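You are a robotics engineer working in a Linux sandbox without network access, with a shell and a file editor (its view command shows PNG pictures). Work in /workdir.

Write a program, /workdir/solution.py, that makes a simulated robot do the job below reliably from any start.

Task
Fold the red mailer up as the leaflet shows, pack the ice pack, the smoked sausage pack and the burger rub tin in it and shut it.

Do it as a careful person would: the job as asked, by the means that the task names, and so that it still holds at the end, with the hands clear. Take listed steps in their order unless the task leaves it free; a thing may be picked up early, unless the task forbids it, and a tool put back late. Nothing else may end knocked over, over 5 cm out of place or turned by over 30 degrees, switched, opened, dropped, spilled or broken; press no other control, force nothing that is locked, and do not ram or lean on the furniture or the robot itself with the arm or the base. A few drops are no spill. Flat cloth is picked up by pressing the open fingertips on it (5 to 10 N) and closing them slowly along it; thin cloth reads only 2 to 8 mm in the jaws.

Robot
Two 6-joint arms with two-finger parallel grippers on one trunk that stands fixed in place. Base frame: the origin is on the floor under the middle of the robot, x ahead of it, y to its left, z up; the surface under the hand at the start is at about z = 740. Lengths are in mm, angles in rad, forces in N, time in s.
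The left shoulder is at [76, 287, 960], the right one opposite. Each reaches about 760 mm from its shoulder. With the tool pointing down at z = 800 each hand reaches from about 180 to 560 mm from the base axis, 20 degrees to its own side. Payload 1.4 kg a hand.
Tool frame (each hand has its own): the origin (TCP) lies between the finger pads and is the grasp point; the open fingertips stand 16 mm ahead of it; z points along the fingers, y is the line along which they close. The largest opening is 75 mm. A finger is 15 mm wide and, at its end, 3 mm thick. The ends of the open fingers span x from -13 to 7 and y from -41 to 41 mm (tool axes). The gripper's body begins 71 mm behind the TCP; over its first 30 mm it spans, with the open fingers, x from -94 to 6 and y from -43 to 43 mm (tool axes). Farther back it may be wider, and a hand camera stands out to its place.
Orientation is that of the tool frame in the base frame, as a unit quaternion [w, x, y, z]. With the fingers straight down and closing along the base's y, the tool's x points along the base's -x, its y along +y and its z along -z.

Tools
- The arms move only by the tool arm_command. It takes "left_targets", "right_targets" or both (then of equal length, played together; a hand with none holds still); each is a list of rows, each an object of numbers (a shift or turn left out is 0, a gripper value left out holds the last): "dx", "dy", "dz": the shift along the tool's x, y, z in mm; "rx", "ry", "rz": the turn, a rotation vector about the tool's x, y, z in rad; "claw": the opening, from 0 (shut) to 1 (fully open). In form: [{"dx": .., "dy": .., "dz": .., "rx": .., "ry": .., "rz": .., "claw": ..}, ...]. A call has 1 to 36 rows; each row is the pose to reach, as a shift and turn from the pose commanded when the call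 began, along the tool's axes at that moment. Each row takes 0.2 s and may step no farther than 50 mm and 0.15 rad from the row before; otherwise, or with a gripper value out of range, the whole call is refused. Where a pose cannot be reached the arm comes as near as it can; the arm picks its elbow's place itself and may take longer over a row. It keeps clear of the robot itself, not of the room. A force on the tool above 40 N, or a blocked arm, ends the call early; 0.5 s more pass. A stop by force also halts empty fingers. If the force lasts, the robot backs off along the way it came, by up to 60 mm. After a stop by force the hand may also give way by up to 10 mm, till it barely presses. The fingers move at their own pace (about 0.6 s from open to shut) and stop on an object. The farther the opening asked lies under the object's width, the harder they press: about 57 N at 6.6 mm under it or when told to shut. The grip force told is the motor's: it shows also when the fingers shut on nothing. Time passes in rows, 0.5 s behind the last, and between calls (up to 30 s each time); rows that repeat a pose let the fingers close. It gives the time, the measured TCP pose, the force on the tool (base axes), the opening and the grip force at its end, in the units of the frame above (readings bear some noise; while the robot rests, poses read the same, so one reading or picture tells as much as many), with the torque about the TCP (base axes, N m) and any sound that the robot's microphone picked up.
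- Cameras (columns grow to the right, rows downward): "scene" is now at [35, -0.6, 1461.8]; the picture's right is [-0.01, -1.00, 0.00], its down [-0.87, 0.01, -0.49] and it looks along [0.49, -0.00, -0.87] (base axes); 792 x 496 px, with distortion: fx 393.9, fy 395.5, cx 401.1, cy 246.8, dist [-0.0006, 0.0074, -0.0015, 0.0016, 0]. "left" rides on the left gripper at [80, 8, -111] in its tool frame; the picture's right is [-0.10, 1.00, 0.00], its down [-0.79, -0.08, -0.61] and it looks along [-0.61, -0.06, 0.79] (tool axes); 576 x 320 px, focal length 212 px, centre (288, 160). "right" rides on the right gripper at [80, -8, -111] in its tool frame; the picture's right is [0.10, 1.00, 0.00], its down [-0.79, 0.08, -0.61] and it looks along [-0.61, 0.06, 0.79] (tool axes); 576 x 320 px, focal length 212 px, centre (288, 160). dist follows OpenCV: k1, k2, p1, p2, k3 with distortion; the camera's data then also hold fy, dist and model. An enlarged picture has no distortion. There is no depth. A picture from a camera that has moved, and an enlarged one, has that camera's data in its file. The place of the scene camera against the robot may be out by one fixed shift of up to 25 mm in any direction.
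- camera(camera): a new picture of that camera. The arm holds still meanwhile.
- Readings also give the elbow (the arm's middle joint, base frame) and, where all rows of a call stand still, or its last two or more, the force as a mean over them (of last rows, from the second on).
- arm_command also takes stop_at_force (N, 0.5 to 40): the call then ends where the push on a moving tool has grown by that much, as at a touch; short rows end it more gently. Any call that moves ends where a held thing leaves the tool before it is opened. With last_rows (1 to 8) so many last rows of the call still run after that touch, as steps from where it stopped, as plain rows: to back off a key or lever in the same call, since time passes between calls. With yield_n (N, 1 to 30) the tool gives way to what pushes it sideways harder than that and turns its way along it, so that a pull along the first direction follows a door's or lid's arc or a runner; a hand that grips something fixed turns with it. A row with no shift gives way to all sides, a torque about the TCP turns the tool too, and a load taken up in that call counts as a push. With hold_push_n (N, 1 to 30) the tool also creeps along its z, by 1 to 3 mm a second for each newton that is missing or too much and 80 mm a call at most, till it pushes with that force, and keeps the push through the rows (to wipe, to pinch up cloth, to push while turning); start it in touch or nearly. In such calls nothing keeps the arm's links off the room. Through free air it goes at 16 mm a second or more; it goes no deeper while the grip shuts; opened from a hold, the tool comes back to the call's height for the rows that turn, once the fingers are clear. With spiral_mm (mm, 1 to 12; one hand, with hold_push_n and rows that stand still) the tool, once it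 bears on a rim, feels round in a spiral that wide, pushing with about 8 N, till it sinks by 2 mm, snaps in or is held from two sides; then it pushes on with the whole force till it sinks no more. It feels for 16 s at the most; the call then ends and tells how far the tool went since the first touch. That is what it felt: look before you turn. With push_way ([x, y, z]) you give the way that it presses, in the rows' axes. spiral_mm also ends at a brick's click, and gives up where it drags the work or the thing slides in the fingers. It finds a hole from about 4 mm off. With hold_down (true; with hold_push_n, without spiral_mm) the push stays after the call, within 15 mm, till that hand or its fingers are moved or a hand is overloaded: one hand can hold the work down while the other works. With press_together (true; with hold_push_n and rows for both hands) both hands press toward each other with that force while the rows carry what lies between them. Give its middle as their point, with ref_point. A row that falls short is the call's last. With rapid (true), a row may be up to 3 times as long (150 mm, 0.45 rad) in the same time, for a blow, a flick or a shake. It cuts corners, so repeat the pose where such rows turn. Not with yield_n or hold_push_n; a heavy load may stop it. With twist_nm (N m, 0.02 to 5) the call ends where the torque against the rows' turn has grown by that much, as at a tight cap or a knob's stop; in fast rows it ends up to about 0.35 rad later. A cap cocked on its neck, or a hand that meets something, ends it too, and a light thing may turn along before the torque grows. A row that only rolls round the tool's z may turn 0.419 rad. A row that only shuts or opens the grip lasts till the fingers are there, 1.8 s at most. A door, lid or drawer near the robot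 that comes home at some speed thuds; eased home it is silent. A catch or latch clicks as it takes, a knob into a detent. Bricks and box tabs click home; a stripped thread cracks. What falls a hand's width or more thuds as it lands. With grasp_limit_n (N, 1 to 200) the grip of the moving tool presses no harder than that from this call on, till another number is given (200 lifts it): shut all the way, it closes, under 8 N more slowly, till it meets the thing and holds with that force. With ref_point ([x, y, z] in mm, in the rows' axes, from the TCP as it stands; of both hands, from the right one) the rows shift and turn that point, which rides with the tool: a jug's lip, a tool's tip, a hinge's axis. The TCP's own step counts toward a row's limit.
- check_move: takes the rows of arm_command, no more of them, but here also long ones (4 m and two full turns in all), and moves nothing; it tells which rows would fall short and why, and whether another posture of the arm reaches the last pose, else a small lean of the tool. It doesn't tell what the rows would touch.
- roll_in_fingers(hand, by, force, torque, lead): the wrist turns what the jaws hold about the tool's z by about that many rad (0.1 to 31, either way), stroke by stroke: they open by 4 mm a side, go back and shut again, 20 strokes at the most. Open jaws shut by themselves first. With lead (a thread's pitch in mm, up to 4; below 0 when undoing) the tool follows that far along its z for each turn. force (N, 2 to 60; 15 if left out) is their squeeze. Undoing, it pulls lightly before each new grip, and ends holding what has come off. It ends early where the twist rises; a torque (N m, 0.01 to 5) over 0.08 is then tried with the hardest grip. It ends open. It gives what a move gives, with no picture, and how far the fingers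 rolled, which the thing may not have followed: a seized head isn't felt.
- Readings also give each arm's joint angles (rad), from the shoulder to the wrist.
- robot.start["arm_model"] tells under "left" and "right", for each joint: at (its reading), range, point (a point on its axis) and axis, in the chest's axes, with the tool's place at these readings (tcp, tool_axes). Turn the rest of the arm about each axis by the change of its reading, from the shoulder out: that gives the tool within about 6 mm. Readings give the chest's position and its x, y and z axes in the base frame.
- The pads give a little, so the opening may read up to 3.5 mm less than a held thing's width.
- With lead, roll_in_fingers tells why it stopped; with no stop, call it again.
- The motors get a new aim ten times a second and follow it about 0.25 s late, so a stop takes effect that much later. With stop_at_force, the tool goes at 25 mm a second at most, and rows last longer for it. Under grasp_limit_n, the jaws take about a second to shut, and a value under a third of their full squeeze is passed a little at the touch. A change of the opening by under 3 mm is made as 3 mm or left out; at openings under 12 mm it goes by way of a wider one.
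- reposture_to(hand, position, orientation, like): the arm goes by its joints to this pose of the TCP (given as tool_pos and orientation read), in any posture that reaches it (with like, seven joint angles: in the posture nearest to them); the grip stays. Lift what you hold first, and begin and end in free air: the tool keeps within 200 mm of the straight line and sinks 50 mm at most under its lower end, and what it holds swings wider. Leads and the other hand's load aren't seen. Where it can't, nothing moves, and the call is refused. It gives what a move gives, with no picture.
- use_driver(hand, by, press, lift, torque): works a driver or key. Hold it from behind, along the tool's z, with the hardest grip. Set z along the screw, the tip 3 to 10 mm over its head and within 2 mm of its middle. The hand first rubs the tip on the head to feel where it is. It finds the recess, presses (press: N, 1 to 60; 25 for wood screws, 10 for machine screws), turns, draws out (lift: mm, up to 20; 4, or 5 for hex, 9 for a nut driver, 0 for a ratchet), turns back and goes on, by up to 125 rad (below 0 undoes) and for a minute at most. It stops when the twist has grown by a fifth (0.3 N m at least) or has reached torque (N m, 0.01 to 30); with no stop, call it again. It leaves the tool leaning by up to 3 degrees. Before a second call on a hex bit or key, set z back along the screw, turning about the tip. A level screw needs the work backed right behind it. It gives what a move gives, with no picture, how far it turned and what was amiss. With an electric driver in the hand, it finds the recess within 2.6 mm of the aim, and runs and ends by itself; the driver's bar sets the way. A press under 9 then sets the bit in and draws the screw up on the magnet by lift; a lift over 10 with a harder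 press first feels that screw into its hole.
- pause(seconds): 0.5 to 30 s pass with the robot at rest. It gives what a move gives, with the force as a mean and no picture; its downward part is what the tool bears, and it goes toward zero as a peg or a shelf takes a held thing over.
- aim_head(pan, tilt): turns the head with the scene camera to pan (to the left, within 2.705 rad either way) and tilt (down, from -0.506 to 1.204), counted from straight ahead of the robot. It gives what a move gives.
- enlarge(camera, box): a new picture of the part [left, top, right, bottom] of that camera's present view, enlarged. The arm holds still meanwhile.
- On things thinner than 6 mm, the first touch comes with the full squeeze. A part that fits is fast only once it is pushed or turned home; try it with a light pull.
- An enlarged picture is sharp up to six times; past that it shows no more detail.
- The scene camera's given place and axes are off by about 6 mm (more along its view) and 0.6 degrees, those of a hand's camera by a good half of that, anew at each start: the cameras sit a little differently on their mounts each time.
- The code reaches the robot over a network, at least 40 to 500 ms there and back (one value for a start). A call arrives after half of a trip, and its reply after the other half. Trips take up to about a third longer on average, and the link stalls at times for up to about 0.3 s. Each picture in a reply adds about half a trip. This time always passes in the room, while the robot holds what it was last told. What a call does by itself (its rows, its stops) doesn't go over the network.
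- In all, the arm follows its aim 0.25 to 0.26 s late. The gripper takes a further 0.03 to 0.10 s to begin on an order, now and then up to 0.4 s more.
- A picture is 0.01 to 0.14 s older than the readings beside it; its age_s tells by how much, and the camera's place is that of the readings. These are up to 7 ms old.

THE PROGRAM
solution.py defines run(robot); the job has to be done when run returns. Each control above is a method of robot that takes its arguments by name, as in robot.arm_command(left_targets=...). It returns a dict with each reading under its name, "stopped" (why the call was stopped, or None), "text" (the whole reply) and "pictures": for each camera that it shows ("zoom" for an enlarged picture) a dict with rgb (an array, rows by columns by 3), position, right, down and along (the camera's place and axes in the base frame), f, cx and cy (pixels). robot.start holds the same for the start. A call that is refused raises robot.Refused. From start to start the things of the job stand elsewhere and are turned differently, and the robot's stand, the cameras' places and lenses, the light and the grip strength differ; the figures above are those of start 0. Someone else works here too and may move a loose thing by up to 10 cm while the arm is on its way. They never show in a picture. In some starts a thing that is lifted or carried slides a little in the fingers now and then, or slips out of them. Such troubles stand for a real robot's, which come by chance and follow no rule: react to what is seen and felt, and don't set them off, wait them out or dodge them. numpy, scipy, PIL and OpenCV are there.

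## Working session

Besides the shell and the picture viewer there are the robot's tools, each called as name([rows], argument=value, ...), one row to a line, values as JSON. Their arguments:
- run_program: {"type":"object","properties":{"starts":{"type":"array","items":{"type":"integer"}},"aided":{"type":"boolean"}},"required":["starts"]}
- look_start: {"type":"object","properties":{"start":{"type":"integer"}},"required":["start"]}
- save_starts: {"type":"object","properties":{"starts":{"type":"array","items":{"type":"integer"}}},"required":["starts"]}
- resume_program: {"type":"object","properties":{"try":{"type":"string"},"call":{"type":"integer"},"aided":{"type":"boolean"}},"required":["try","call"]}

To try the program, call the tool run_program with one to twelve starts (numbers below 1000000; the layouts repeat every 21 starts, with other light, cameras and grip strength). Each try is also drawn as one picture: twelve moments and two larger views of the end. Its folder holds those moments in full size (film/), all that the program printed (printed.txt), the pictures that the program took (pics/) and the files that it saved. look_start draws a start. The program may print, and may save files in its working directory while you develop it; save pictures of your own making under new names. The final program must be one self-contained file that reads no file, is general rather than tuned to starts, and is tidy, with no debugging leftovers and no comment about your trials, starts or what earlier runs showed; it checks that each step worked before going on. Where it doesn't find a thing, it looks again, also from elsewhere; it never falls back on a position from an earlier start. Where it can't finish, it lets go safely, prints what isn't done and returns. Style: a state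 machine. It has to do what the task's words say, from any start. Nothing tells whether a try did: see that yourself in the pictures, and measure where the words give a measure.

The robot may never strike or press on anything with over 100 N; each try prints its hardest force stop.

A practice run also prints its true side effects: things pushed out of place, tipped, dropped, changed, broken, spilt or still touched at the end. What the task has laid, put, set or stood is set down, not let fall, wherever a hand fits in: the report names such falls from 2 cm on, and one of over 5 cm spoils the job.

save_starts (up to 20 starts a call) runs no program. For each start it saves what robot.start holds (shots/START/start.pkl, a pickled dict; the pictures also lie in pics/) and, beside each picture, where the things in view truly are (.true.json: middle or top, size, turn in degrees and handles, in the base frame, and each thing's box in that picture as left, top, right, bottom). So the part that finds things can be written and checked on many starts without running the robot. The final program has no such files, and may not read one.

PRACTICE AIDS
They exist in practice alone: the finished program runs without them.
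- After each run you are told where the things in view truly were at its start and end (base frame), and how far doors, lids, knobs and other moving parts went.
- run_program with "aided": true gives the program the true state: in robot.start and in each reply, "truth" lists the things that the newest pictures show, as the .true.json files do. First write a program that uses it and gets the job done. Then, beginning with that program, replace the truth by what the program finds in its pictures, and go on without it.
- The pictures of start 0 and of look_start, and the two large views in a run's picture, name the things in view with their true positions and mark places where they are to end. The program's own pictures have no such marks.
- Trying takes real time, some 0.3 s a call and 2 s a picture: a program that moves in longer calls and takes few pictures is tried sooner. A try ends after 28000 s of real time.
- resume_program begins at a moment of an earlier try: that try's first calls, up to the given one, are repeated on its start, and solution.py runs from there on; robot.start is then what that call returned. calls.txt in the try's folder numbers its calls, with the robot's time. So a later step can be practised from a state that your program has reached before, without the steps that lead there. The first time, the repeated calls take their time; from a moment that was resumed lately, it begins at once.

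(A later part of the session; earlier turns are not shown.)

```bash
cd /workdir && cat src/d_body.py src/e_hand.py
```

```text
# ---------------------------------------------------------------- moving and looking

class Goal:
    """A pose of the tool, its opening in mm, and the force with which its point `at` pushes there."""

    def __init__(self, pose, width=None, force=(0, 0, 0), at=(0, 0, 0)):
        self.pose, self.width = pose, width
        self.wrench = np.r_[force, np.cross(pose.R @ at, force)].astype(float)


class Body:
    """The robot, moved by the tools' true poses."""

    def __init__(self, robot):
        self.robot = robot
        self.reading = robot.start
        self.arm = {h: Arm(h, robot.start) for h in HANDS}
        self.command = {h: self.read(h) for h in HANDS}
        self.posture = {h: self.joints(h) for h in HANDS}
        self.goal = {h: Goal(self.pose(h), self.width(h)) for h in HANDS}
        self.clicks = 0
        self.adrift = set()
        self.head_turn, self.head_shift = np.eye(3), np.zeros(3)

    def read(self, hand):
        return Pose(self.reading[hand + "_tool_pos"], quat_matrix(self.reading[hand + "_orientation"]))

    def joints(self, hand):
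        return np.array(self.reading[hand + "_joint angles"])[JOINTS]

    def pose(self, hand):
        return self.arm[hand].true_pose(self.joints(hand), self.read(hand))

    def width(self, hand):
        return self.reading[hand + "_grip_width"]

    def recalibrate(self, hand):
        arm = self.arm[hand]
        arm.calibrate()
        self.goal[hand].pose = arm.true_pose(self.posture[hand], self.command[hand])

    def move(self, step=30.0, rest=0, **paths):
        """Lead the hands through their goals (or poses), together, by at most step mm a row."""
        options = {k: paths.pop(k) for k in list(paths) if k not in HANDS}
        paths = {h: p if isinstance(p, list) else [p] for h, p in paths.items()}
        rows, now, q = {h: [] for h in paths}, dict(self.goal), dict(self.posture)
        for leg in range(max(map(len, paths.values()))):
            ends = {h: p[min(leg, len(p) - 1)] for h, p in paths.items()}
            ends = {h: copy(e) if isinstance(e, Goal) else Goal(e) for h, e in ends.items()}
            ways = {h: ends[h].pose.minus(now[h].pose) for h in paths}
            count = max(max(np.linalg.norm(w[:3]) / step, np.linalg.norm(w[3:]) / min(0.12, step / 100),
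                            np.linalg.norm(ends[h].wrench[:3] - now[h].wrench[:3]) / 5) for h, w in ways.items())
            count = max(1, int(np.ceil(count)))
            for h, end in ends.items():
                if end.width is None:
                    end.width = now[h].width
                for t in np.arange(1, count + 1) / count:
                    between = Goal(now[h].pose.moved(ways[h] * t), now[h].width + (end.width - now[h].width) * t)
                    between.wrench = now[h].wrench + (end.wrench - now[h].wrench) * t
                    aim, q[h] = self.arm[h].aim(between.pose, q[h], between.wrench)
                    rows[h].append((aim, q[h], between))
                now[h] = end
        rows = {h: r + r[-1:] * rest for h, r in self.refined(rows).items()}
        total = len(next(iter(rows.values())))
        return all(self.send({h: r[first:first + 36] for h, r in rows.items()}, options) for first in range(0, total, 36))

    def refined(self, rows):
        """The rows, with more of them wherever a step would be too long for the robot."""
        last, fine = dict(self.command), {h: [] for h in rows}
        for together in zip(*rows.values()):
            ways = {h: row[0].minus(last[h]) for h, row in zip(rows, together)}
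            count = int(max(max(np.linalg.norm(w[:3]) / 48, np.linalg.norm(w[3:]) / 0.145) for w in ways.values())) + 1
            for h, (aim, q, goal) in zip(rows, together):
                fine[h] += [(last[h].moved(ways[h] * k / count), q, goal) for k in range(1, count + 1)]
                last[h] = aim
        return fine

    def row(self, hand, pose, width):
        local = self.command[hand].inv() * pose
        row = dict(zip(("dx", "dy", "dz", "rx", "ry", "rz"), map(float, np.r_[local.p, logm(local.R)])))
        return dict(row, claw=float(np.clip(width / 75, 0, 1)))

    def reaches(self, hand, poses, spare=6):
        """Whether the open hand can go through these poses, with some degrees to spare in every joint."""
        arm, q, rows = self.arm[hand], MID_POSTURE, []
        try:
            for pose in poses:
                aim, q = arm.aim(pose, q, np.zeros(6))
                if min((q - arm.limits[:, 0]).min(), (arm.limits[:, 1] - q).min(), q[2] - 0.4) < np.radians(spare):
                    return False
                rows.append(self.row(hand, aim, 75))
        except OutOfReach:
            return False
        return "short" not in self.robot.check_move(**{hand + "_targets": rows})["text"]

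    def send(self, rows, options):
        targets = {h + "_targets": [self.row(h, pose, goal.width) for pose, _, goal in poses] for h, poses in rows.items()}
        verdict = self.robot.check_move(**targets)["text"]
        if "short" in verdict:
            raise OutOfReach(verdict)
        self.reading = self.robot.arm_command(**targets, **options)
        short = self.reading["stopped"] or "out of reach" in self.reading["text"]
        self.clicks += self.reading["text"].partition("heard")[2].split("\n")[0].count("click")
        for h, poses in rows.items():
            self.command[h], self.posture[h], self.goal[h] = poses[-1]
        if short:
            self.adrift = set(HANDS)
            held = {h: self.goal[h] for h in HANDS if h not in rows}
            for h in HANDS:
                self.command[h], self.posture[h] = self.read(h), self.joints(h)
                self.goal[h] = Goal(self.pose(h), self.goal[h].width)
            if held:
                self.move(10, **held, **{h: self.goal[h] for h in rows})
        return not short

    def resync(self, hand):
        """After a stop the robot's aim is known only roughly: set it anew. The hand has to be in free air."""
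        if hand in self.adrift:
            pose = self.command[hand]
            self.reading = self.robot.reposture_to(
                hand=hand, position=pose.p.tolist(), orientation=np.roll(Rotation.from_matrix(pose.R).as_quat(), 1).tolist(),
                like=self.reading[hand + "_joint angles"])
            self.adrift.discard(hand)

    def settle(self, **goals):
        """Take out what the joints' friction leaves between the free hands and their goals."""
        for _ in range(3):
            misses = {h: g.minus(self.pose(h)) for h, g in goals.items()}
            misses = {h: m for h, m in misses.items() if np.linalg.norm(m[:3]) > 1.5}
            if not misses:
                return
            self.move(**{h: self.goal[h].pose.shifted(np.clip(0.7 * m[:3], -6, 6)) for h, m in misses.items()})

    def scene(self, around=None):
        """A picture of the scene camera, enlarged on the given points if any."""
        if around is None:
            picture = self.robot.camera(camera="scene")["pictures"]["scene"]
        else:
            pixels = self.whole.project(np.asarray(around, float))
            size = np.array(self.whole.rgb.shape[1::-1])
            low, high = np.clip(pixels.min(0) - 8, 0, size - 40), np.clip(pixels.max(0) + 8, 40, size)
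            picture = self.robot.enlarge(camera="scene", box=[int(v) for v in np.r_[low, high]])["pictures"]["zoom"]
        view = View.of(picture)
        view.pose = Pose(view.pose.p + self.head_shift, view.pose.R @ self.head_turn)
        if around is None:
            self.whole = view
        return view

    def hand_view(self, hand):
        """A picture of a hand's camera, at the camera's true pose."""
        view = View.of(self.robot.camera(camera=hand)["pictures"][hand])
        mount = self.read(hand).inv() * view.pose
        view = view.at(self.pose(hand) * self.arm[hand].true_mount(mount))
        view.mount = mount
        return view


# ---------------------------------------------------------------- a hand at the mailer

TIP = vec(0, 0, 16)                 # between the fingertips, in the tool's frame
HEEL = vec(6, 0, 16)                # the fingertips' corner on the camera's side
PALM = vec(6, 0, -71)               # the palm's edge on the camera's side
ACROSS = rz(-90) @ DOWN             # fingers down, closing along U, camera outward


class Spot:
    """The tool's point `at` on a place of the mailer's frame, with the tool's axes, opening and push."""

    def __init__(self, place, R, at=TIP, width=None, force=(0, 0, 0), lever=None):
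        self.place, self.R, self.at = vec(*place), R, vec(*at)
        self.width, self.force, self.lever = width, vec(*force), lever

    def but(self, by=(0, 0, 0), **changes):
        spot = copy(self)
        spot.__dict__.update(changes)
        spot.place = spot.place + by
        return spot

    def free(self, by=(0, 0, 0), **changes):
        return self.but(by, force=np.zeros(3), **changes)

    def drawn_back(self, length, **changes):
        return self.free(-self.R[:, 2] * length, **changes)


class Flap:
    """A panel that turns about a crease, with the tool's axes that point at it when it stands upright."""

    def __init__(self, hinge, out, length, R):
        self.hinge, self.out, self.length, self.upright = vec(*hinge), out, length, R
        self.axis = np.cross(out, UP)
        self.inward = -np.sign(R[:, 1] @ out)

    def R(self, turn):
        return expm(self.axis * np.radians(turn)) @ self.upright

    def way(self, angle):
        return self.out * cosd(angle) + UP * sind(angle)

    def point(self, angle, r=None):
        return self.hinge + UP * CARD / 2 + self.way(angle) * (self.length if r is None else r)

    def inner_tip(self, width):
        return TIP + V * self.inward * width / 2

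    def outer_pad(self, width, depth):
        return HEEL - V * self.inward * width / 2 + depth * self.upright[2]

    def gripped(self, angle, r, width=0, force=(0, 0, 0)):
        return Spot(self.point(angle, r), self.R(angle - 90), HEEL, width, force)


class Hand:
    """One hand at work. Spots are given as for the left hand; the right hand mirrors them."""

    def __init__(self, body, mailer, name):
        self.body, self.mailer, self.name = body, mailer, name
        self.mirror = np.diag([1.0, SIDE[name], 1.0])
        self.parking = Pose([230, SIDE[name] * 470, 1000], rz(-SIDE[name] * 20) @ DOWN)

    def goal(self, spot):
        M, frame = self.mirror, self.mailer.pose
        R = M @ spot.R @ M
        return Goal(frame * Pose(M @ spot.place - R @ M @ spot.at, R), spot.width, frame.R @ M @ spot.force,
                    M @ (spot.at if spot.lever is None else spot.lever))

    def place(self, at=TIP):
        return self.mirror @ self.mailer.pose.inv()(self.body.pose(self.name)(self.mirror @ at))

    def angle(self, panel):
        return self.mailer.angles[self.name + " " + panel]

    def width(self):
        return self.body.width(self.name)

    def aimed(self):
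        return self.body.goal[self.name].pose

    def move(self, *spots, step=20, rest=0, **options):
        goals = [self.goal(s) if isinstance(s, Spot) else s for s in spots]
        return self.body.move(step, rest, **{self.name: goals}, **options)

    def wait(self, rows):
        self.move(self.body.goal[self.name], rest=rows)

    def jaws(self, width, rest=2, **options):
        goal = copy(self.body.goal[self.name])
        goal.width = width
        self.move(goal, rest=rest, **options)

    def settle(self):
        self.body.settle(**{self.name: self.aimed()})

    def let_go(self, width, back, lean=0):
        """Take the push off, open, and draw back along the fingers."""
        pose = self.aimed()
        self.move(pose, step=12)
        self.jaws(width)
        self.move(Pose(pose.p - pose.R[:, 2] * back, ry(-lean) @ pose.R), step=25)

    def park(self, width=None):
        pose = self.aimed()
        high = pose.shifted(0, SIDE[self.name] * 50, max(0.0, TABLE + 130 - pose.p[2]))
        self.move(high, Goal(self.parking, width), step=45)
        self.body.resync(self.name)

    def sweep(self, path, legs, step=14, most=2.0, tries=3):
        """Push a panel along path(angle); the soft arm's lag tells how much more or less force that takes."""
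        gain, arm = 1.0, self.body.arm[self.name]
        for k, leg in enumerate(legs + [legs[-1][-1:]] * tries):
            spots = [path(angle) for angle in leg]
            self.move(*[s.but(force=s.force * gain) for s in spots], step=step)
            end = spots[-1]
            lag = (end.place - self.place(end.at)) @ unit(end.force)
            self.note("sweep %d lag %.1f f %.1f" % (leg[-1], lag, gain * np.linalg.norm(end.force)), end.at)
            if k >= len(legs) - 1 and lag < 1.5:
                break
            point = self.body.pose(self.name)(self.mirror @ end.at)
            levers = self.mailer.pose.R @ self.mirror @ unit(end.force) @ arm.jacobian(self.body.joints(self.name), point)[1][:3]
            give = (levers ** 2 / Arm.STIFFNESS).sum()
            gain = np.clip(gain + 0.8 * lag / give / np.linalg.norm(end.force), 0.4, most)
        return lag

    def stroke(self, flap, angle, top, press=20, squeeze=12):
        """Bend a flat flap up: one fingertip stands behind its crease, the other catches its edge and rolls up."""
        at, middle, start = flap.inner_tip(75), flap.inner_tip(8), flap.R(-2)
        spot = Spot(flap.hinge + flap.out * min(-3, flap.length * cosd(angle) - 71) + UP * 2.3, start, at, 75)
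        above = [spot.but(UP * 90)] if self.place(at)[2] > 70 else []
        self.move(*above, spot.but(UP * (9 + flap.length * sind(angle))), step=40)
        self.settle()
        self.move(spot, spot.but(force=-UP * 9, lever=middle), step=8)
        self.move(spot.but(at=flap.inner_tip(37 + flap.length * cosd(angle) / 2), width=30, force=-UP * 9, lever=middle),
                  step=6, rest=3, grasp_limit_n=7)
        at = flap.inner_tip(self.width())
        self.note("shut", at)
        spot = Spot(self.place(at), start, at, 30, -UP * press, middle)
        self.move(spot, step=6)
        self.move(spot.but(width=26, force=spot.force - flap.out * squeeze * 0.2), step=6, rest=2, grasp_limit_n=squeeze)
        spot = spot.but(width=26, force=spot.force - flap.out * squeeze * 0.4, lever=None)
        self.move(spot.but(R=flap.R(3)), spot.but(R=flap.R(top + 2)), step=10, rest=15)
        self.note("top", at)
        self.move(spot.but(R=flap.R(top + 2), width=75), spot.but(R=flap.R(top), width=75, force=-UP * 3), step=10, rest=2)
        spot = spot.free(at=flap.inner_tip(75), width=75)
        self.move(spot.but(UP * 25, R=flap.R(top * 0.9)), spot.but(UP * 60 + flap.out * 5, R=flap.R(5)))

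    def grab(self, flap, angle, turn):
        """Take a raised flap by its faces, righting it as the jaws shut. Gives the fingertips' distance from the crease."""
        R, depth = flap.R(turn), min(24, (flap.point(angle)[2] - 5) / cosd(turn))

        def jam(a):
            return 3 + depth / np.tan(np.radians(a - turn))

        wide = jam(angle) + 16
        spot = Spot(flap.point(angle), R, flap.outer_pad(wide, depth), wide)
        self.move(spot.but(flap.way(turn) * 5).drawn_back(depth + 20), step=30)
        self.settle()
        self.move(spot.but(flap.way(turn) * 5), spot, step=10)
        self.move(spot.but(at=flap.outer_pad(jam(angle), depth), width=0), step=10, rest=1, grasp_limit_n=15)
        self.note("jam")
        self.move(*[Spot(flap.point(a), R, flap.outer_pad(jam(a), depth), 0, -UP * 2)
                    for a in np.linspace(angle, 90 + turn, 7)[1:]], step=10, rest=2, grasp_limit_n=30)
        self.note("grab")
        return flap.length - depth
```

```bash
cd /workdir && cat src/g_job.py
```

```text
# ---------------------------------------------------------------- the job

class Mailer:
    """What is known of the mailer: its frame and the angles of its creases."""

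    def __init__(self):
        self.pose = None
        self.angles = dict.fromkeys(PANELS, 0.0)


WORK = Pose([372, 0, TABLE], np.eye(3))
FRONT_FLAT = Flap((-66.5, 50, 0), -U, 67.6, ACROSS)
FRONT = Flap((-66.5, 50, 0), -U, 67.6, rx(-15) @ ACROSS)
FRONT_SWING = Flap((-66.5, 55, 0), -U, 67.6, rx(-25) @ ACROSS)
FRONT_HOLD = Flap((-66.5, 80, 0), -U, 67.6, rx(-44) @ ACROSS)
FRONT_LOW = Flap((-66.5, 48, 0), -U, 67.6, rx(-54) @ ACROSS)
INNER_FLAT = Flap((-12, 183.1, 0), V, 65.7, DOWN)
INNER = Flap((-12, 183.1, 0), V, 65.7, ry(-30) @ DOWN)
STRADDLE = ry(-42) @ DOWN
PRESSING = ry(-48) @ DOWN
WING_GRIP = rz(60) @ np.array([[0, 0, -1], [1, 0, 0], [0, -1, 0]], float)


def on_back(angle, s, v):
    """A point on the outside of the back wall and the lid, s from the floor."""
    return vec(66.5 + s * cosd(angle) + 1.4 * sind(angle), v, 1.4 + s * sind(angle) - 1.4 * cosd(angle))


def on_side(outer, inner, r, u):
    """A point of the inner wall, r from its crease, with the two walls at these slopes."""
    v, z = vec(108.2, 1.4) + sum(length * vec(cosd(a), sind(a))
                                 for length, a in ((68, outer), (6.9, (outer + inner) / 2), (r, inner)))
    return vec(u, v, z)


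def side_normal(slope):
    return vec(0, -sind(slope), cosd(slope))


class Item:
    """A thing to pack: its size, and the pose of the middle of its underside, with x along it."""

    def __init__(self, name, length, width):
        self.name, self.length, self.width, self.height = name, length, width, 18.0
        self.pose = None


def make_items():
    return [Item("ice pack", 115, 55), Item("smoked sausage pack", 145, 45), Item("burger rub tin", 85, 54)]


class Job:
    def __init__(self, robot):
        self.robot, self.body, self.mailer = robot, Body(robot), Mailer()
        self.left, self.right = (Hand(self.body, self.mailer, name) for name in HANDS)
        self.items = make_items()

    def lift_front(self):
        for _ in range(2):
            self.left.stroke(FRONT_FLAT, self.mailer.angles["front"], 36)
            self.look(self.left)

    def grip_front(self):
        hand = self.left
        r = hand.grab(FRONT, self.mailer.angles["front"], -15)
        hand.move(*[FRONT.gripped(a, r, force=-UP * 5) for a in (80, 90, 100, 116)], step=12, rest=20)
        hand.note("turned")
        hand.move(*[FRONT.gripped(a, r, force=-UP) for a in (100, 85, 72)], step=12, rest=1)

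    def carry(self):
        hand = self.left
        for k in range(2):
            self.look()
            grip = self.mailer.pose.inv() * (hand.aimed() if k else self.body.pose("left"))
            hand.move((WORK * grip).shifted(0, 0, 1 - k), step=15, rest=1)
        self.look()

    def regrip_front(self, flap, angle):
        hand = self.left
        hand.move(hand.aimed(), step=12)
        hand.jaws(24)
        hand.move(flap.gripped(angle, 42, 24), step=15)
        hand.jaws(0, 4, grasp_limit_n=200)
        hand.note("regrip")

    def crease_back(self):
        """The right hand pins the back wall, the left swings the floor up against it."""
        self.regrip_front(FRONT_SWING, 70)
        pin = Spot((108, 55, 2), rx(-32) @ ACROSS, HEEL, 0)
        self.right.move(pin.but(UP * 120), pin.but(UP * 12), step=40)
        self.right.move(pin, pin.but(force=-UP * 28), step=8)

        def swung(floor, push):
            wall = 72 + 0.5 * floor
            hinge = vec(66.5 - 133 * cosd(floor), 55, 1.4 + 133 * sind(floor))
            force = push * vec(sind(floor), 0, cosd(floor)) + push * floor / 50 * vec(cosd(floor), 0, -sind(floor))
            return Spot(hinge + 42 * FRONT_SWING.way(wall), FRONT_SWING.R(wall - 90), HEEL, 0, force)

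        self.left.move(swung(0, 0), swung(15, 1.5), swung(30, 2), swung(45, 2.5), swung(60, 3), swung(72, 3), step=15, rest=15)
        self.left.note("swung")
        self.left.move(swung(55, 1), swung(38, 0), step=15)
        self.right.move(pin, pin.but((0, 10, 15)), step=10)
        self.right.move(pin.but((0, 130, 110)), step=40)
        self.left.move(*[swung(a, 0) for a in (25, 12, 0)], step=15)
        self.look()
        self.regrip_front(FRONT_HOLD, 66)
        self.left.move(FRONT_HOLD.gripped(90, 40, 0, -UP * 4), FRONT_HOLD.gripped(90, 40, 0, -UP * 16), step=12)
        self.left.note("down")
        self.look()

    def fold_ear(self, hand, end, wall):
        """Push an ear of the back wall (end 1) or of the front wall (end -1) far round, so that it stays in."""
        lean = ry(end * (90 - wall))

        def spot(angle, gap=0):
            way, normal = lean @ vec(-end * sind(angle), cosd(angle), 0), lean @ vec(-end * cosd(angle), -sind(angle), 0)
            place = vec(end * 66.5, 105, 0) + lean @ UP * 32 + 42 * way - (gap + (2 if end > 0 else 6)) * normal
            if end > 0:
                R = rz(0.38 * angle) @ rx(-54) @ DOWN
            else:
                R = rx(-12 - 0.16 * angle) @ rz(50 - 0.4 * angle) @ DOWN
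            return Spot(place, R, HEEL if end > 0 else TIP, 0, (0.8 + angle / 110) * normal)

        start = spot(0, 14).free()
        hand.move(start.but((0, 60, 45) if end > 0 else (0, 10, 70)), start, step=40)
        hand.sweep(spot, [[10, 30, 50, 70, 90], [125, 159]], 15)
        hand.wait(12)
        hand.note("ear")
        clear = spot(78, 8).free()
        hand.move(spot(120).but(force=spot(120).force / 2), spot(98).free(), clear, clear.but((0, 60, 55)), step=25)

    def first_ear(self):
        self.fold_ear(self.right, -1, 90)
        self.look()

    def raise_back(self):
        def behind(angle, force):
            s, v = np.interp(angle, (20, 60), (135, 105)), np.interp(angle, (25, 60), (108, 76))
            R = rz(np.interp(angle, (20, 45, 90), (12, 4, -5))) @ rx(-56) @ DOWN
            return Spot(on_back(angle, s, v), R, vec(6 * sind(angle), -3 * cosd(angle), 16), 0,
                        force * vec(-sind(angle), 0, cosd(angle)))

        hand, angle = self.right, self.mailer.angles["back"]
        start = behind(angle, 0).but(-UP * 25)
        hand.move(start.but((0, 95, 80)), start.but((0, 75, 0)), step=40)
        hand.move(start, step=20)
        hand.note("under")
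        hand.sweep(lambda a: behind(a, 1.5 + a / 40), [[angle + 5, 45, 60], [75, 90], [100, 108]], 18, 1.6, 2)
        hand.wait(15)
        hand.note("swept")
        self.look()
        hand.move(behind(90, 2), behind(70, 0), behind(50, 0).but(V * 15), step=18)
        hand.move(behind(50, 0).but(V * 110), step=30)
        self.look()

    def second_ear(self):
        self.fold_ear(self.right, 1, self.mailer.angles["back"] - 3)
        self.look()

    def change_hands(self):
        hold = FRONT_SWING.gripped(90, 42, 36)
        self.right.move(hold.drawn_back(90).but(V * 30), hold.drawn_back(45), step=35)
        self.right.move(hold, step=15)
        self.right.jaws(0, 4, grasp_limit_n=200)
        self.right.move(FRONT_SWING.gripped(90, 42, 0, -UP * 16), step=10)
        self.right.note("holds")
        self.left.let_go(30, 70, 14)
        self.left.move(Spot((-20, 230, 130), rx(-45) @ rz(-45) @ DOWN, width=0), step=45)
        self.look()

    def left_ears(self):
        self.fold_ear(self.left, 1, self.mailer.angles["back"] - 3)
        self.fold_ear(self.left, -1, 90)
        self.look()

    def clamp(self):
        """The left hand takes over: its palm keeps the front ear down, and its jaws shut on both ears."""
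        def behind(angle, force):
            R = rz(np.interp(angle, (40, 90), (24, 0))) @ rx(-56) @ DOWN
            return Spot(on_back(angle, 212, 68), R, HEEL, 0, force * vec(-sind(angle), 0, cosd(angle)))

        holder, pusher = self.left, self.right
        spot = Spot((20, 105, 4), STRADDLE, HEEL, 45)
        holder.move(spot.but((-10, 25, 115)), spot.but((-5, 0, 75)), step=30)
        holder.settle()
        holder.move(spot.but(UP * 12), step=15)
        holder.move(spot.but(width=30), spot.but(width=30, force=-UP * 20, lever=PALM), step=8, rest=1)
        holder.note("palm", HEEL)
        pusher.let_go(30, 70, 14)
        self.look()
        angle = self.mailer.angles["back"]
        start = behind(angle - 14, 0)
        pusher.move(Spot((-20, 230, 160), rx(-45) @ rz(-45) @ DOWN, width=0), start.but((0, 130, 25)), step=45)
        pusher.move(start, step=30)
        pusher.note("behind")
        pusher.sweep(lambda a: behind(a, 0.3 + a / 90), [[angle, 80], [93]], 18)
        holder.jaws(0, 5, grasp_limit_n=200)
        holder.note("clamped", HEEL)
        pusher.move(behind(82, 0), behind(82, 0).but(V * 150), step=25)
        self.look()

    def flatten_wing(self, hand):
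        """A wing that stands forward would be in the side wall's way."""
        spot = Spot((66, 140, 145), ry(-56) @ DOWN, TIP, 0)
        hand.move(spot.but((-45, 75, 20), R=rz(45) @ rx(-50) @ DOWN), spot.but((-35, 0, 0)), step=40)
        hand.move(spot, spot.but(U * 20, force=U * 1.5), step=10, rest=15)
        hand.note("flat")
        hand.move(spot.but((-25, 0, 0)), spot.but((-60, 90, -20), R=ry(-40) @ DOWN), step=30)
        self.look()

    def lift_side(self, hand):
        hand.stroke(INNER_FLAT, 0, 42, 16, 9)
        self.look(hand)

    def raise_side(self, hand):
        angle = hand.angle("top") + hand.angle("inner")
        r = hand.grab(INNER, angle, angle - 48)

        def held(outer, inner, force):
            return Spot(on_side(outer, inner, r, INNER.hinge[0]), INNER.R(inner - 90), HEEL, 0, force)

        hand.move(held(0, 80, -UP * 2), held(0, 100, -UP * 2), step=12, rest=10)
        hand.note("bent")
        hand.sweep(lambda a: held(a, 116, side_normal(a) * (0.3 + a / 40)), [[15, 30, 45], [60, 75], [88]], 12, tries=2)
        hand.wait(15)
        hand.note("swung")
        hand.move(held(75, 105, side_normal(75)), held(52, 105, UP * 0), step=12, rest=1)
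        hand.let_go(50, 45)
        self.look(hand)

    def roll_side(self, hand):
        outer = hand.angle("outer")
        inner = outer + hand.angle("top") + hand.angle("inner")

        def pushing(outer, inner, force, gap=0):
            return Spot(on_side(outer, inner, 40, 12) - side_normal(inner) * (2 + gap), STRADDLE, vec(6, -37.5, 16), 75,
                        force * side_normal(inner))

        start = pushing(outer, inner, 0, 12)
        hand.move(start.but((-20, 10, 40)), start, step=25)
        for outer, inner, force in ((75, 130, 1), (85, 150, 2), (88, 170, 3), (88, 190, 3), (88, 210, 3), (88, 225, 3)):
            hand.move(pushing(outer, inner, force), step=10, rest=1)
            hand.note("roll", vec(6, -37.5, 16))
        for width, v, z in ((52, 103, 32), (40, 104, 22), (28, 104.7, 18)):
            hand.move(Spot((20, v, z), STRADDLE, HEEL, width, -UP * 2), step=8, rest=2, grasp_limit_n=60)
            hand.note("squeeze", HEEL)
        for width in (18, 13, 9):
            hand.jaws(width, 3, grasp_limit_n=14)
            hand.note("squeeze", HEEL)

    def lock_side(self, hand):
        def press(force, z=73):
            hand.move(Spot((-32, 104.7, z), PRESSING, PALM, None, -UP * force), step=8, rest=3)
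            hand.note("press", PALM)

        clicks = self.body.clicks
        for width in (None, 8, 9.5):
            if width:
                press(2)
                hand.jaws(16)
                hand.jaws(width, 5)
            for force in (4, 14, 22, 26, 30, 33):
                if self.body.clicks == clicks:
                    press(force)
            if self.body.clicks > clicks:
                break
        press(15, 71)
        self.look()

    def unclamp(self, hand):
        hand.let_go(45, 0)
        hand.move(Spot((-10, 105, 85), STRADDLE, HEEL), Spot((-20, 200, 100), ry(-25) @ DOWN), step=25)
        self.body.resync(hand.name)
        self.look()

    def leave_sides(self):
        for hand in (self.left, self.right):
            hand.let_go(40, 0)
            hand.move(Spot((-10, 105, 85), STRADDLE, HEEL), Spot((-20, 230, 110), ry(-25) @ DOWN), step=25)
            hand.park(75)
        self.look()

    def choose_grip(self, hand, item):
        """The tool's pose in the item's frame. That frame is turned so that the camera is on its -x side."""
        if item.pose.R[:, 0] @ (item.pose.p - self.body.arm[hand.name].base) < 0:
            item.pose = item.pose * Pose(np.zeros(3), rz(180))
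        for lean in (26, 16, 38, 48):
            R = ry(-lean) @ DOWN
            grip = Pose(vec(0, 0, 4 + 6 * sind(lean)) - R @ TIP, R)
            for turn in (0, 180):
                pose = item.pose * Pose(np.zeros(3), rz(turn))
                if self.body.reaches(hand.name, [(pose * grip).shifted(0, 0, z) for z in (110, -5)]):
                    item.pose = pose
                    return grip
        return None

    def pack(self):
        for layer, item in enumerate(self.items):
            self.look_for(item)
            hand = self.left if item.pose.p[1] > self.mailer.pose.p[1] else self.right
            grip = self.choose_grip(hand, item)
            pick = item.pose * grip
            hand.move(Goal(pick.shifted(0, 0, 110), 75), pick.shifted(0, 0, 35), step=45)
            hand.settle()
            hand.move(pick, step=10)
            hand.jaws(0, 6, grasp_limit_n=15)
            hand.note("picked")

            def held(u, v, z, tilt):
                return self.mailer.pose * Pose([u, v * SIDE[hand.name], z], ry(-tilt) @ rz(-90 * SIDE[hand.name])) * grip

            floor = CARD + 18 * layer
            place = held(3, 0, floor + 4, 9)
            way = [held(-20, 250, 95, 15), held(0, 0, 95, 20), held(4, 0, floor + 25, 12)]
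            hand.move(pick.shifted(0, 0, 30), pick.shifted(0, 0, 88), step=20)
            hand.note("lifted")
            hand.move(*way[:2], step=25)
            hand.move(way[2], step=15)
            hand.settle()
            hand.move(place, Goal(place, force=-UP * 2), step=6, rest=1)
            hand.note("placed")
            hand.jaws(item.width + 8)
            hand.move(*way[::-1], step=25)
            hand.park(75)
            self.look()

    def tuck(self):
        crease = panel_pose("lid", self.mailer.angles)([264.2, 35, CARD / 2]) - UP * CARD / 2
        return Flap(crease, U, 61.5, rx(-38) @ ACROSS)

    def on_tuck(self, lid, fold, r, torques, R, at, width=0):
        """A fingertip on the tuck's outside, pushing so as to bend the lid's and the tuck's crease with these torques."""
        frame = panel_pose("tuck", {"back": self.mailer.angles["back"], "lid": lid, "tuck": fold})
        across = torques[1] / r
        along = (torques[1] - torques[0] + across * 129.3 * cosd(fold)) / (129.3 * sind(fold))
        return Spot(frame([264.2 + r, 35, 0]), R, at, width, frame.R @ vec(-along, 0, across))

    def fold_tuck(self):
        hand, tuck, angles = self.right, self.tuck(), self.mailer.angles
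        slope = angles["back"] + angles["lid"] + angles["tuck"]
        hold = tuck.gripped(slope + 6, 43, 60)
        hand.move(hold.drawn_back(45).but(V * 90, R=tuck.R(15)), hold.drawn_back(40), step=40)
        hand.move(hold, step=15)
        hand.jaws(0, 6, grasp_limit_n=40)
        hand.note("tuck held")
        hand.move(*[tuck.gripped(a, 43, 0, U * 1.2) for a in (110, 130, 150, 166)], step=12, rest=5)
        hand.note("tuck bent")

        def pressing(fold, torque=240, lid=6, width=70):
            return self.on_tuck(lid, fold, 45, (15 * lid, torque), tuck.R(60), HEEL + V * width / 2, width)

        hand.move(pressing(72, width=14).but(R=tuck.R(72)), pressing(76), step=10)
        hand.note("tuck open", HEEL + V * 35)
        for fold in (88, 100, 112, 124, 136):
            hand.move(pressing(fold, lid=min(6, (115 - fold) / 5)), step=10, rest=1)
            hand.note("tuck", HEEL + V * 35)
        hand.wait(15)
        hand.note("tuck", HEEL + V * 35)
        hand.move(pressing(115, 140, 0), pressing(95, 60, 0), pressing(70, 0, 0), step=12)
        hand.move(pressing(70, 0, 0).but((-20, 120, 10)), step=30)
        hand.park(0)
        self.look()

    def hold_front(self, hand):
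        hold = FRONT_LOW.gripped(90, 47, 30)
        hand.move(hold.but((0, 150, 70)), hold.but(UP * 40), step=40)
        hand.move(hold, step=15)
        hand.jaws(0, 4, grasp_limit_n=200)
        hand.move(FRONT_LOW.gripped(90, 47, 0, -UP * 16), step=10)
        hand.note("holds")

    def release(self, hand):
        hand.let_go(24, 0)
        hand.move(FRONT_LOW.gripped(90, 92, 24), FRONT_LOW.gripped(90, 110, 24).but(V * 150, R=rx(-40) @ rz(-45) @ DOWN), step=30)
        hand.park(0)

    def wing(self, lid, fold):
        return panel_pose("left wing", {"back": self.mailer.angles["back"], "lid": lid, "left wing": fold})

    def turn_wing(self, hand):
        """Take a wing by its faces and turn it in."""
        def held(fold, width=0):
            frame = self.wing(self.mailer.angles["lid"], fold)
            return Spot(frame([194, 136, CARD / 2]), frame.R @ WING_GRIP, HEEL, width)

        start = held(hand.angle("wing"), 50)
        hand.move(start.drawn_back(55), step=45)
        hand.move(start, step=15)
        hand.jaws(0, 6, grasp_limit_n=40)
        hand.note("wing held", HEEL)
        hand.move(*map(held, (20, 40, 60, 74, 86)), step=12, rest=12)
        hand.note("wing bent", HEEL)
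        hand.move(held(70), held(50), step=12)
        hand.jaws(30)
        hand.move(held(50, 30).drawn_back(50), step=20)
        self.look()

    def press_wing(self, hand):
        """Push a wing round till it lies on the lid, so that it stays in."""
        def pressing(fold, push, gap=0):
            frame = self.wing(self.mailer.angles["lid"] + np.interp(fold, (50, 70, 90, 130), (0, 3, 0, -5)), fold)
            return Spot(frame([181, 141, -gap]), rz(np.interp(fold, (50, 170), (12, 58))) @ rx(-62) @ DOWN, HEEL, 0,
                        frame.R @ UP * push)

        start = pressing(hand.angle("wing"), 0, 14)
        hand.move(start.but((-35, 50, 10), R=rz(5) @ rx(-45) @ DOWN), start.but(V * 40), start, step=35)
        for leg in (((50, 0), (68, 1.6), (86, 3.2)), ((105, 3.6), (125, 3.6)), ((145, 3.8), (160, 4.2)), ((172, 5),)):
            hand.move(*[pressing(*at) for at in leg], step=10, rest=1)
            hand.note("wing", HEEL)
        hand.wait(15)
        hand.note("wing", HEEL)
        clear = pressing(85, 0, 10)
        hand.move(pressing(140, 2), pressing(105, 0), clear, clear.but((-10, 90, 30)), step=20)
        self.look()

    def on_lid(self, lid, torque, gap=0):
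        """The open fingers on the lid. While it is steep, their sloping edges press its top both forward and down."""
        frame = panel_pose("lid", {"back": self.mailer.angles["back"], "lid": lid})
        slope = lid + self.mailer.angles["back"] - 90
        lean = np.interp(slope, (25, 40, 65, 85), (50, 40, 22, 6))
        R = ry(-lean) @ DOWN
        if slope < lean:
            return Spot(frame([265.6, 35, 0]) - R[:, 0] * gap, R, HEEL - UP * 28, 50, R[:, 0] * torque / 130 / cosd(lean - slope))
        return Spot(frame([237.6, 35, -gap]), R, HEEL, 50, frame.R @ UP * torque / 103)

    def lower_lid(self):
        hand = self.right
        start = self.on_lid(self.mailer.angles["lid"], 0, 25)
        hand.move(start.but((0, 130, 0)), start, step=40)
        for lid, torque in ((0, 0), (6, 130), (13, 240), (20, 240), (28, 240), (36, 240), (44, 240), (52, 240)):
            spot = self.on_lid(lid, torque)
            hand.move(spot, step=8, rest=1)
            hand.note("lower", spot.at)
        self.look()

    def shut(self):
        pusher, guide, back = self.right, self.left, self.mailer.angles["back"]

        def on_tuck(lid, fold, r, torque, gap=0):
            frame = panel_pose("tuck", {"back": back, "lid": lid, "tuck": fold})
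            return Spot(frame([264.2 + r, 55, -3 - gap]), rz(22) @ rx(-50) @ ACROSS, HEEL, 0, frame.R @ UP * torque / r)

        start = on_tuck(52, self.mailer.angles["tuck"], 46, 0, 15)
        guide.move(start.but((-10, 120, 30)), start, step=35)
        for lid, fold, r, torque in ((52, 100, 46, 60), (53, 115, 46, 115), (58, 117, 44, 120), (63, 117, 40, 120), (67, 116, 34, 120), (71, 114, 28, 110)):
            self.body.move(6, 1, **{pusher.name: pusher.goal(self.on_lid(lid, 240)), guide.name: guide.goal(on_tuck(lid, fold, r, torque))})
            guide.note("guide", HEEL), pusher.note("lid", HEEL)
        away = on_tuck(71, 90, 26, 0)
        guide.move(away, away.but((-15, 0, 5)), step=8)
        guide.note("away", HEEL)
        guide.move(away.but((-20, 150, 60)), step=30)
        self.look()

    def press_home(self):
        pusher, guide, back = self.right, self.left, self.mailer.angles["back"]
        for lid, torque in ((166, 300), (172, 300), (177, 300), (180, 500), (181, 1000), (182, 1800), (182, 2600)):
            pusher.move(self.on_lid(lid - back, torque), step=6, rest=2)
            pusher.note("lid", HEEL)
        pusher.wait(20)
        pusher.move(self.on_lid(180 - back, 0), self.on_lid(180 - back, 0, 25), step=8, rest=3)
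        pusher.note("off")
        pusher.move(self.on_lid(180 - back, 0, 70), step=15)
        pusher.park()
        guide.park()
        self.look()
        self.robot.pause(seconds=20)
        self.look()
```

```bash
cd /workdir && cat src/c_view.py src/c_wfit.py
```

```text
# ---------------------------------------------------------------- pictures

class View:
    """An undistorted picture with the pose of its camera."""

    def __init__(self, rgb, f, centre, pose):
        self.rgb, self.f, self.centre, self.pose = rgb, np.asarray(f, float), np.asarray(centre, float), pose

    @classmethod
    def of(cls, picture):
        rgb, f = picture["rgb"], (picture["f"], picture.get("fy", picture["f"]))
        centre = (picture["cx"], picture["cy"])
        if picture.get("dist") is not None:
            K = np.array([[f[0], 0, centre[0] - 0.5], [0, f[1], centre[1] - 0.5], [0, 0, 1]])
            rgb = cv2.undistort(rgb, K, np.asarray(picture["dist"], float))
        axes = np.array([picture["right"], picture["down"], picture["along"]]).T
        return cls(rgb, f, centre, Pose(picture["position"], Rotation.from_matrix(axes).as_matrix()))

    def at(self, pose):
        return View(self.rgb, self.f, self.centre, pose)

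    def depth(self, points):
        return (points - self.pose.p) @ self.pose.R[:, 2]

    def project(self, points):
        local = (points - self.pose.p) @ self.pose.R
        return local[..., :2] / np.maximum(local[..., 2:], 1.0) * self.f + self.centre - 0.5

    def on_plane(self, pixels, z):
        flat = (np.asarray(pixels, float) + 0.5 - self.centre) / self.f
        rays = np.concatenate([flat, np.ones_like(flat[..., :1])], -1) @ self.pose.R.T
        return self.pose.p + rays * (z - self.pose.p[2]) / rays[..., 2:]

    def top_view(self, xs, ys, z):
        """The picture as it lies on a level plane: rows along x, columns along y."""
        X, Y = np.meshgrid(xs, ys, indexing="ij")
        points = np.stack([X, Y, np.full(X.shape, z)], -1)
        pixels = self.project(points).astype("f4")
        pixels[self.depth(points) < 10] = -10
        return cv2.remap(self.rgb, pixels[..., 0], pixels[..., 1], cv2.INTER_LINEAR)


def redness(rgb):
    rgb = rgb.astype("f4")
    return (rgb[..., 0] - rgb[..., 1]) / (rgb[..., 0] + rgb[..., 1] + 20)


def sample(image, pixels):
    return map_coordinates(image, [pixels[..., 1], pixels[..., 0]], order=1, cval=np.nan)


# ---------------------------------------------------------------- the flat blank
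# Mailer frame: origin in the middle of the floor, on the table; x to the lid, y to the left.

HALF_OUTLINE = [
    (325.7, 0), (325.7, 70), (324, 78.4), (319.3, 85.6), (312.1, 90.4), (303.7, 92.1), (264.5, 92.1),
    (264.5, 97.5), (256.6, 97.5), (236.8, 155.8), (192, 155.8), (174, 145.5), (159.5, 134.3), (146, 120),
    (139.5, 107.5), (137.8, 97.5), (134.9, 97.5), (134.9, 105), (132.7, 105), (130, 142), (116.7, 167.2),
    (74.5, 167.2), (70, 163), (70, 107), (67.9, 107), (67.9, 176.9), (63.5, 176.9), (60.4, 248.8),
    (-60.4, 248.8), (-63.5, 176.9), (-67.9, 176.9), (-67.9, 107), (-70, 107), (-70, 163), (-74.5, 167.2),
    (-116.7, 167.2), (-130, 142), (-132.7, 105), (-134.1, 105), (-134.1, 11), (-127, 8), (-123.5, 0)]
OUTLINE = np.array(HALF_OUTLINE + [(x, -y) for x, y in HALF_OUTLINE[-2:0:-1]], float)


def outline_samples():
    """Points along the blank's free edges, and the way out of the card at each."""
    points, normals = [], []
    for a, b in zip(OUTLINE, np.roll(OUTLINE, -1, 0)):
        length = np.linalg.norm(b - a)
        if length < 7:
            continue
        along = (b - a) / length
        for t in np.linspace(2.5, length - 2.5, int(length / 5)):
            x, y = a + along * t
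            in_slit = (64 < abs(x) < 72 and 100 < abs(y) < 168) or (130 < x < 141 and abs(y) < 115)
            on_tab = abs(y) > 248 and 20 < abs(x) < 51
            if not (in_slit or on_tab):
                points.append((x, y, CARD))
                normals.append((along[1], -along[0], 0))
    return np.array(points), np.array(normals)


EDGE_POINTS, EDGE_NORMALS = outline_samples()


def fit_blank(view, blank, reaches=(24, 16, 10, 5, 3, 3)):
    """Move the camera until the flat blank's outline lies on the picture's.

    Gives the camera's pose, its covariance and the number of edge points that agree."""
    points, normals = blank(EDGE_POINTS), EDGE_NORMALS @ blank.R.T
    smooth = gaussian_filter(view.rgb.astype("f4"), (0.6, 0.6, 0))
    red, light = smooth[..., 0] - smooth[..., 1], smooth.max(2)
    level = max(np.percentile(red, 97), 20.0)
    pose, rows = view.pose, np.arange(len(points))
    for reach in reaches:
        now = view.at(pose)
        pixels = now.project(points)
        along = now.project(points + 0.5 * np.cross([0, 0, 1], normals)) - pixels
        across = along[:, ::-1] * [1, -1] / (np.linalg.norm(along, axis=1)[:, None] + 1e-9)
        across *= np.sign(((now.project(points + 0.5 * normals) - pixels) * across).sum(1))[:, None]
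        steps = np.arange(-reach - 3, reach + 3.01, 0.5)
        line = pixels[:, None] + across[:, None] * steps[None, :, None]
        r, bright = sample(red, line), sample(light, line)
        drop = np.nan_to_num(r[:, :-2] - r[:, 2:])
        k = 5 + drop[:, 5:-6].argmax(1)
        good = ((now.depth(points) > 20) & (drop[rows, k] > 0.1 * level) & (r[rows, k - 4] > 0.4 * level)
                & (r[rows, k + 7] < 0.2 * level) & (bright[rows, k + 7] > 0.42 * bright[rows, k - 4]))
        if good.sum() < 20:
            return view.pose, None, 0
        a, b, c = drop[rows, k - 1], drop[rows, k], drop[rows, k + 1]
        peak = np.clip(0.25 * (a - c) / np.minimum(a - 2 * b + c, -1e-6), -0.5, 0.5)
        found = (pixels + across * (steps[k + 1] + peak)[:, None])[good]
        for _ in range(3):
            def misses(x):
                return ((view.at(pose.moved(x)).project(points[good]) - found) * across[good]).sum(1)
            miss, J = misses(np.zeros(6)), slopes(misses, np.zeros(6), [0.1] * 3 + [1e-3] * 3)
            weight = 1 / (1 + (miss / max(0.5, reach / 4)) ** 2)
            A = J.T @ (J * weight[:, None]) + np.diag([1e-2] * 3 + [1e2] * 3)
            pose = pose.moved(-np.linalg.solve(A, J.T @ (weight * miss)))
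    return pose, np.linalg.inv(A), int((np.abs(miss) < 0.7).sum())


def search_blank(view):
    """The flat blank's rough pose, found anywhere on the table, and how well it matches (0 to 1)."""
    cell = 5.0
    xs, ys = np.arange(-150, 1000, cell), np.arange(-750, 750, cell)
    top = view.top_view(xs, ys, TABLE + CARD)
    red = redness(top)
    known = top.max(2) > 0.3 * np.median(top.max(2)[red > 0.25]) if (red > 0.25).any() else red > 1
    score = np.where(red > 0.25, 1.0, np.where(known & (red < 0), -1.0, 0.0)).astype("f4")
    best = (-np.inf, None)
    for yaw in range(-180, 180, 3):
        corners = (OUTLINE @ rz(yaw)[:2, :2].T / cell + 72)[:, ::-1]
        mask = cv2.fillPoly(np.zeros((145, 145), "u1"), [np.round(corners * 8).astype("i4")], 1, shift=3)
        rim = cv2.dilate(mask, np.ones((7, 7), "u1")) - mask
        match = cv2.matchTemplate(score, mask.astype("f4") - rim, cv2.TM_CCORR) / (mask.sum() + rim.sum())
        i, j = np.unravel_index(match.argmax(), match.shape)
        if match[i, j] > best[0]:
            best = (match[i, j], Pose([xs[i + 72], ys[j + 72], TABLE], rz(yaw)))
    return best[1], best[0]


FINGERTIPS = np.array([[6, -39.7, 16], [6, 39.7, 16]])


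def find_fingertips(views, mount):
    """Pixels of the two open fingertips, from pictures of one hand's camera with the blank behind them."""
    light = np.mean([v.rgb.max(2) for v in views], 0)
    pixels = []
    for u, v in np.round(views[0].at(mount).project(FINGERTIPS)).astype(int):
        patch = light[v - 16:v + 22, u - 18:u + 19]
        dark, back = np.percentile(patch, 4), np.median(patch[:6])
        finger = np.clip((back - patch) / max(back - dark, 1.0), 0, 1)
        finger[finger < 0.35] = 0
        width = finger.sum(1)
        narrow = np.flatnonzero(width < 1.5)
        if back - dark < 25 or not len(narrow) or narrow[-1] > len(width) - 8:
            return None
        row = narrow[-1] + 1
        top = row - (width[row] - 1.5) / (width[row] - width[row - 1])
        column = (finger[row:row + 3] * np.arange(37)).sum() / finger[row:row + 3].sum()
        pixels.append((u - 18 + column, v - 16 + top))
    return np.array(pixels)


# ---------------------------------------------------------------- the mailer in a picture

CREASES = list(PANELS)[1:]
BOUNDS = np.array([[p.outline[:, :2].min(0), p.outline[:, :2].max(0)] for p in PANELS.values()])


def rim_samples():
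    """Points round every panel: the panel's number, the point, the way out of the panel, and whether it is a cut edge."""
    outlines, rows = [p.outline[:, :2].astype("f4") for p in PANELS.values()], []
    for k, panel in enumerate(PANELS.values()):
        hand = np.sign(cv2.contourArea(outlines[k], True))
        for a, b in zip(panel.outline, np.roll(panel.outline, -1, 0)):
            length = np.linalg.norm(b - a)
            for t in np.linspace(2.5, length - 2.5, int(length / 6)):
                point, out = a + unit(b - a) * t, hand * np.cross(unit(b - a), UP)
                beyond = tuple(map(float, (point + 0.8 * out)[:2]))
                if not (abs(point[1]) > 248 and 18 < abs(point[0]) < 53):
                    rows.append((k, point, out, all(cv2.pointPolygonTest(o, beyond, False) < 0 for o in outlines)))
    return map(np.array, zip(*rows))


RIM_PANEL, RIM_POINTS, RIM_OUT, RIM_CUT = rim_samples()


class Shape:
    """The mailer in one state: its x, y and yaw, then the angles of its creases."""

    def __init__(self, state):
        frames = {"floor": Pose([*state[:2], TABLE], rz(state[2]))}
        for name, angle in zip(CREASES, state[3:]):
            frames[name] = frames[PANELS[name].parent] * PANELS[name].turned(angle)
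        self.outlines = [frames[name](panel.outline) for name, panel in PANELS.items()]
        self.R, self.p = np.array([f.R for f in frames.values()]), np.array([f.p for f in frames.values()])
        R = self.R[RIM_PANEL]
        self.points = np.einsum("nij,nj->ni", R, RIM_POINTS) + self.p[RIM_PANEL]
        self.outs, self.faces = np.einsum("nij,nj->ni", R, RIM_OUT), R[:, :, 2]

    def mask(self, view, shrink=1):
        mask = np.zeros([n // shrink for n in view.rgb.shape[:2]], "u1")
        for outline in self.outlines:
            corners = np.clip((view.project(outline) + 0.5) / shrink - 0.5, -4000, 4000)
            cv2.fillPoly(mask, [np.round(corners * 16).astype("i4")], 1, shift=4)
        return mask

    def cut_faces(self, eye):
        """Which of the rim's points lie on a cut face that is turned to the eye, with no panel in between."""
        rays = eye - self.points
        facing = RIM_CUT & ((rays * self.outs).sum(1) > 0.3 * np.linalg.norm(rays, axis=1))
        starts = (self.points[facing] - self.p[:, None]) @ self.R - UP * CARD / 2
        ways = unit_rows(rays[facing]) @ self.R
        reach = -starts[..., 2] / (ways[..., 2] + 1e-9)
        hits = (starts + ways * reach[..., None])[..., :2]
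        facing[facing] = ~((reach > 1.5) & (hits > BOUNDS[:, :1]).all(2) & (hits < BOUNDS[:, 1:]).all(2)).any(0)
        return facing


def chroma(rgb):
    rgb = rgb.astype("f4")
    return (rgb[..., [0, 2]] - rgb[..., 1:2]) / (rgb.sum(-1, keepdims=True) + 10)


def is_table(rgb, colour):
    return (np.linalg.norm(chroma(rgb) - chroma(colour), axis=-1) < 0.04) & (rgb.sum(-1) > 0.35 * colour.sum())


class MailerFit:
    """Fits the mailer's state to a picture, by its outline on the table and by its tan cut edges."""

    def __init__(self, view, table_colour):
        self.view = view
        smooth = cv2.GaussianBlur(view.rgb.astype("f4"), (0, 0), 1.0)
        self.card, self.table = redness(smooth) > 0.2, is_table(smooth, table_colour)
        self.vote = cv2.resize(self.card.astype("f4") - self.table, None, fx=0.5, fy=0.5, interpolation=cv2.INTER_AREA)
        self.vote = self.vote[:len(smooth) // 2, :smooth.shape[1] // 2]
        self.red = cv2.GaussianBlur(view.rgb[..., 0].astype("f4") - view.rgb[..., 1], (0, 0), 0.6)
        ratio = smooth[..., 1] / (smooth[..., 0] + 5)
        inside = cv2.morphologyEx(self.card.astype("u1"), cv2.MORPH_CLOSE, np.ones((9, 9), "u1"))
        self.tan = np.clip(cv2.morphologyEx(ratio, cv2.MORPH_TOPHAT, np.ones((9, 9), "u1")), 0, 0.4) * inside
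        self.tan_near = np.minimum(cv2.GaussianBlur(self.tan, (0, 0), 3) / 0.12, 1)

    def score(self, state):
        shape = Shape(state)
        cuts = self.view.project(shape.points[shape.cut_faces(self.view.pose.p)])
        return 4 * (shape.mask(self.view, 2) * self.vote).sum() + 50 * np.nansum(sample(self.tan_near, cuts))

    def agreement(self, state):
        """The share of card among the card and table that are seen where this state has the mailer."""
        votes = self.vote[Shape(state).mask(self.view, 2) > 0]
        return (votes > 0.5).sum() / ((np.abs(votes) > 0.5).sum() + 1)

    def scan(self, state, guess, spread, k, values):
        trials = [np.where(np.arange(len(state)) == k, value, state) for value in values]
        return max(trials, key=lambda s: self.score(s) - 40 * ((s[k] - guess[k]) / spread[k]) ** 2)

    def edges(self, state, reach):
        """The rim's points that are seen, where they are seen, and the picture's direction across each."""
        shape, view = Shape(state), self.view
        pixels = view.project(shape.points)
        along = view.project(shape.points + np.cross(shape.faces, shape.outs)) - pixels
        across = unit_rows(along[:, ::-1] * [1, -1])
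        across *= np.sign(((view.project(shape.points + shape.outs) - pixels) * across).sum(1))[:, None]
        half = np.abs(((view.project(shape.points + shape.faces * CARD / 2) - pixels) * across).sum(1))
        mask = shape.mask(view).astype("f4")
        covered = np.array([sample(mask, pixels + across * d) > 0.2 for d in (-7, 5, 8)])
        cut = shape.cut_faces(view.pose.p)
        steps = np.arange(-reach - 5, reach + 5.01, 0.5)
        line, rows = pixels[:, None] + across[:, None] * steps[:, None], np.arange(len(pixels))
        card, table, red = (np.nan_to_num(sample(image.astype("f4"), line)) for image in (self.card, self.table, self.red))
        tan = np.nan_to_num(sum(sample(self.tan, line + along[:, None] * t) for t in (-3, -1.5, 0, 1.5, 3)) / 5)
        outline = ~covered[1] & ~covered[2]
        profile = np.where(outline[:, None], -np.gradient(red, axis=1) / 40, tan)
        inner, outer = np.roll(card, 10, 1), np.roll(np.where(outline[:, None], table, card), -10, 1)
        k = 10 + (profile * (inner > 0.5) * (outer > 0.5) * (1 - 0.3 * (steps / steps[-1]) ** 2))[:, 10:-10].argmax(1)
        good = ((outline | cut & covered.all(0)) & (np.linalg.norm(along, axis=1) > 0.3)
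                & (profile[rows, k] > 0.08) & (inner[rows, k] > 0.5) & (outer[rows, k] > 0.5))
        window = k[:, None] + np.arange(-5, 6)
        weights = np.maximum(profile[rows[:, None], window], 0) ** 2 + 1e-9
        offset = (weights * steps[window]).sum(1) / weights.sum(1) - np.where(outline & ~cut, half, 0)
        return good, (pixels + across * offset[:, None])[good], across[good]

    def refine(self, state, guess, spread, reaches):
        for reach in reaches:
            good, found, across = self.edges(state, reach)

            def misses(x):
                return ((self.view.project(Shape(x).points[good]) - found) * across).sum(1)

            J = slopes(misses, state, np.full(len(state), 0.05))
            for _ in range(3):
                miss = misses(state)
                weight = 0.4 / (1 + (miss / max(0.8, reach / 3)) ** 2)
                A = J.T @ (J * weight[:, None]) + np.diag(spread ** -2.0)
                state = state - np.linalg.solve(A, J.T @ (weight * miss) + (state - guess) / spread ** 2)
        return state, np.sqrt(np.diag(np.linalg.inv(A)))

    def fit(self, guess, spread):
        """The best state near the guess, and how unsure each of its numbers still is."""
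        loose = [k for k in range(3, len(guess)) if spread[k] > 4]
        state = guess
        for round_ in range(2):
            for k in (0, 1, 2):
                state = self.scan(state, guess, spread, k, state[k] + np.arange(-3, 4) * spread[k] / (2 + 3 * round_))
            for k in loose:
                values = guess[k] + np.arange(-2.5 * spread[k], 2.5 * spread[k], 3)
                state = self.scan(state, guess, spread, k, values[(values > -10) & (values < 175)])
        return self.refine(state, guess, spread, (8, 5, 3, 2))
```

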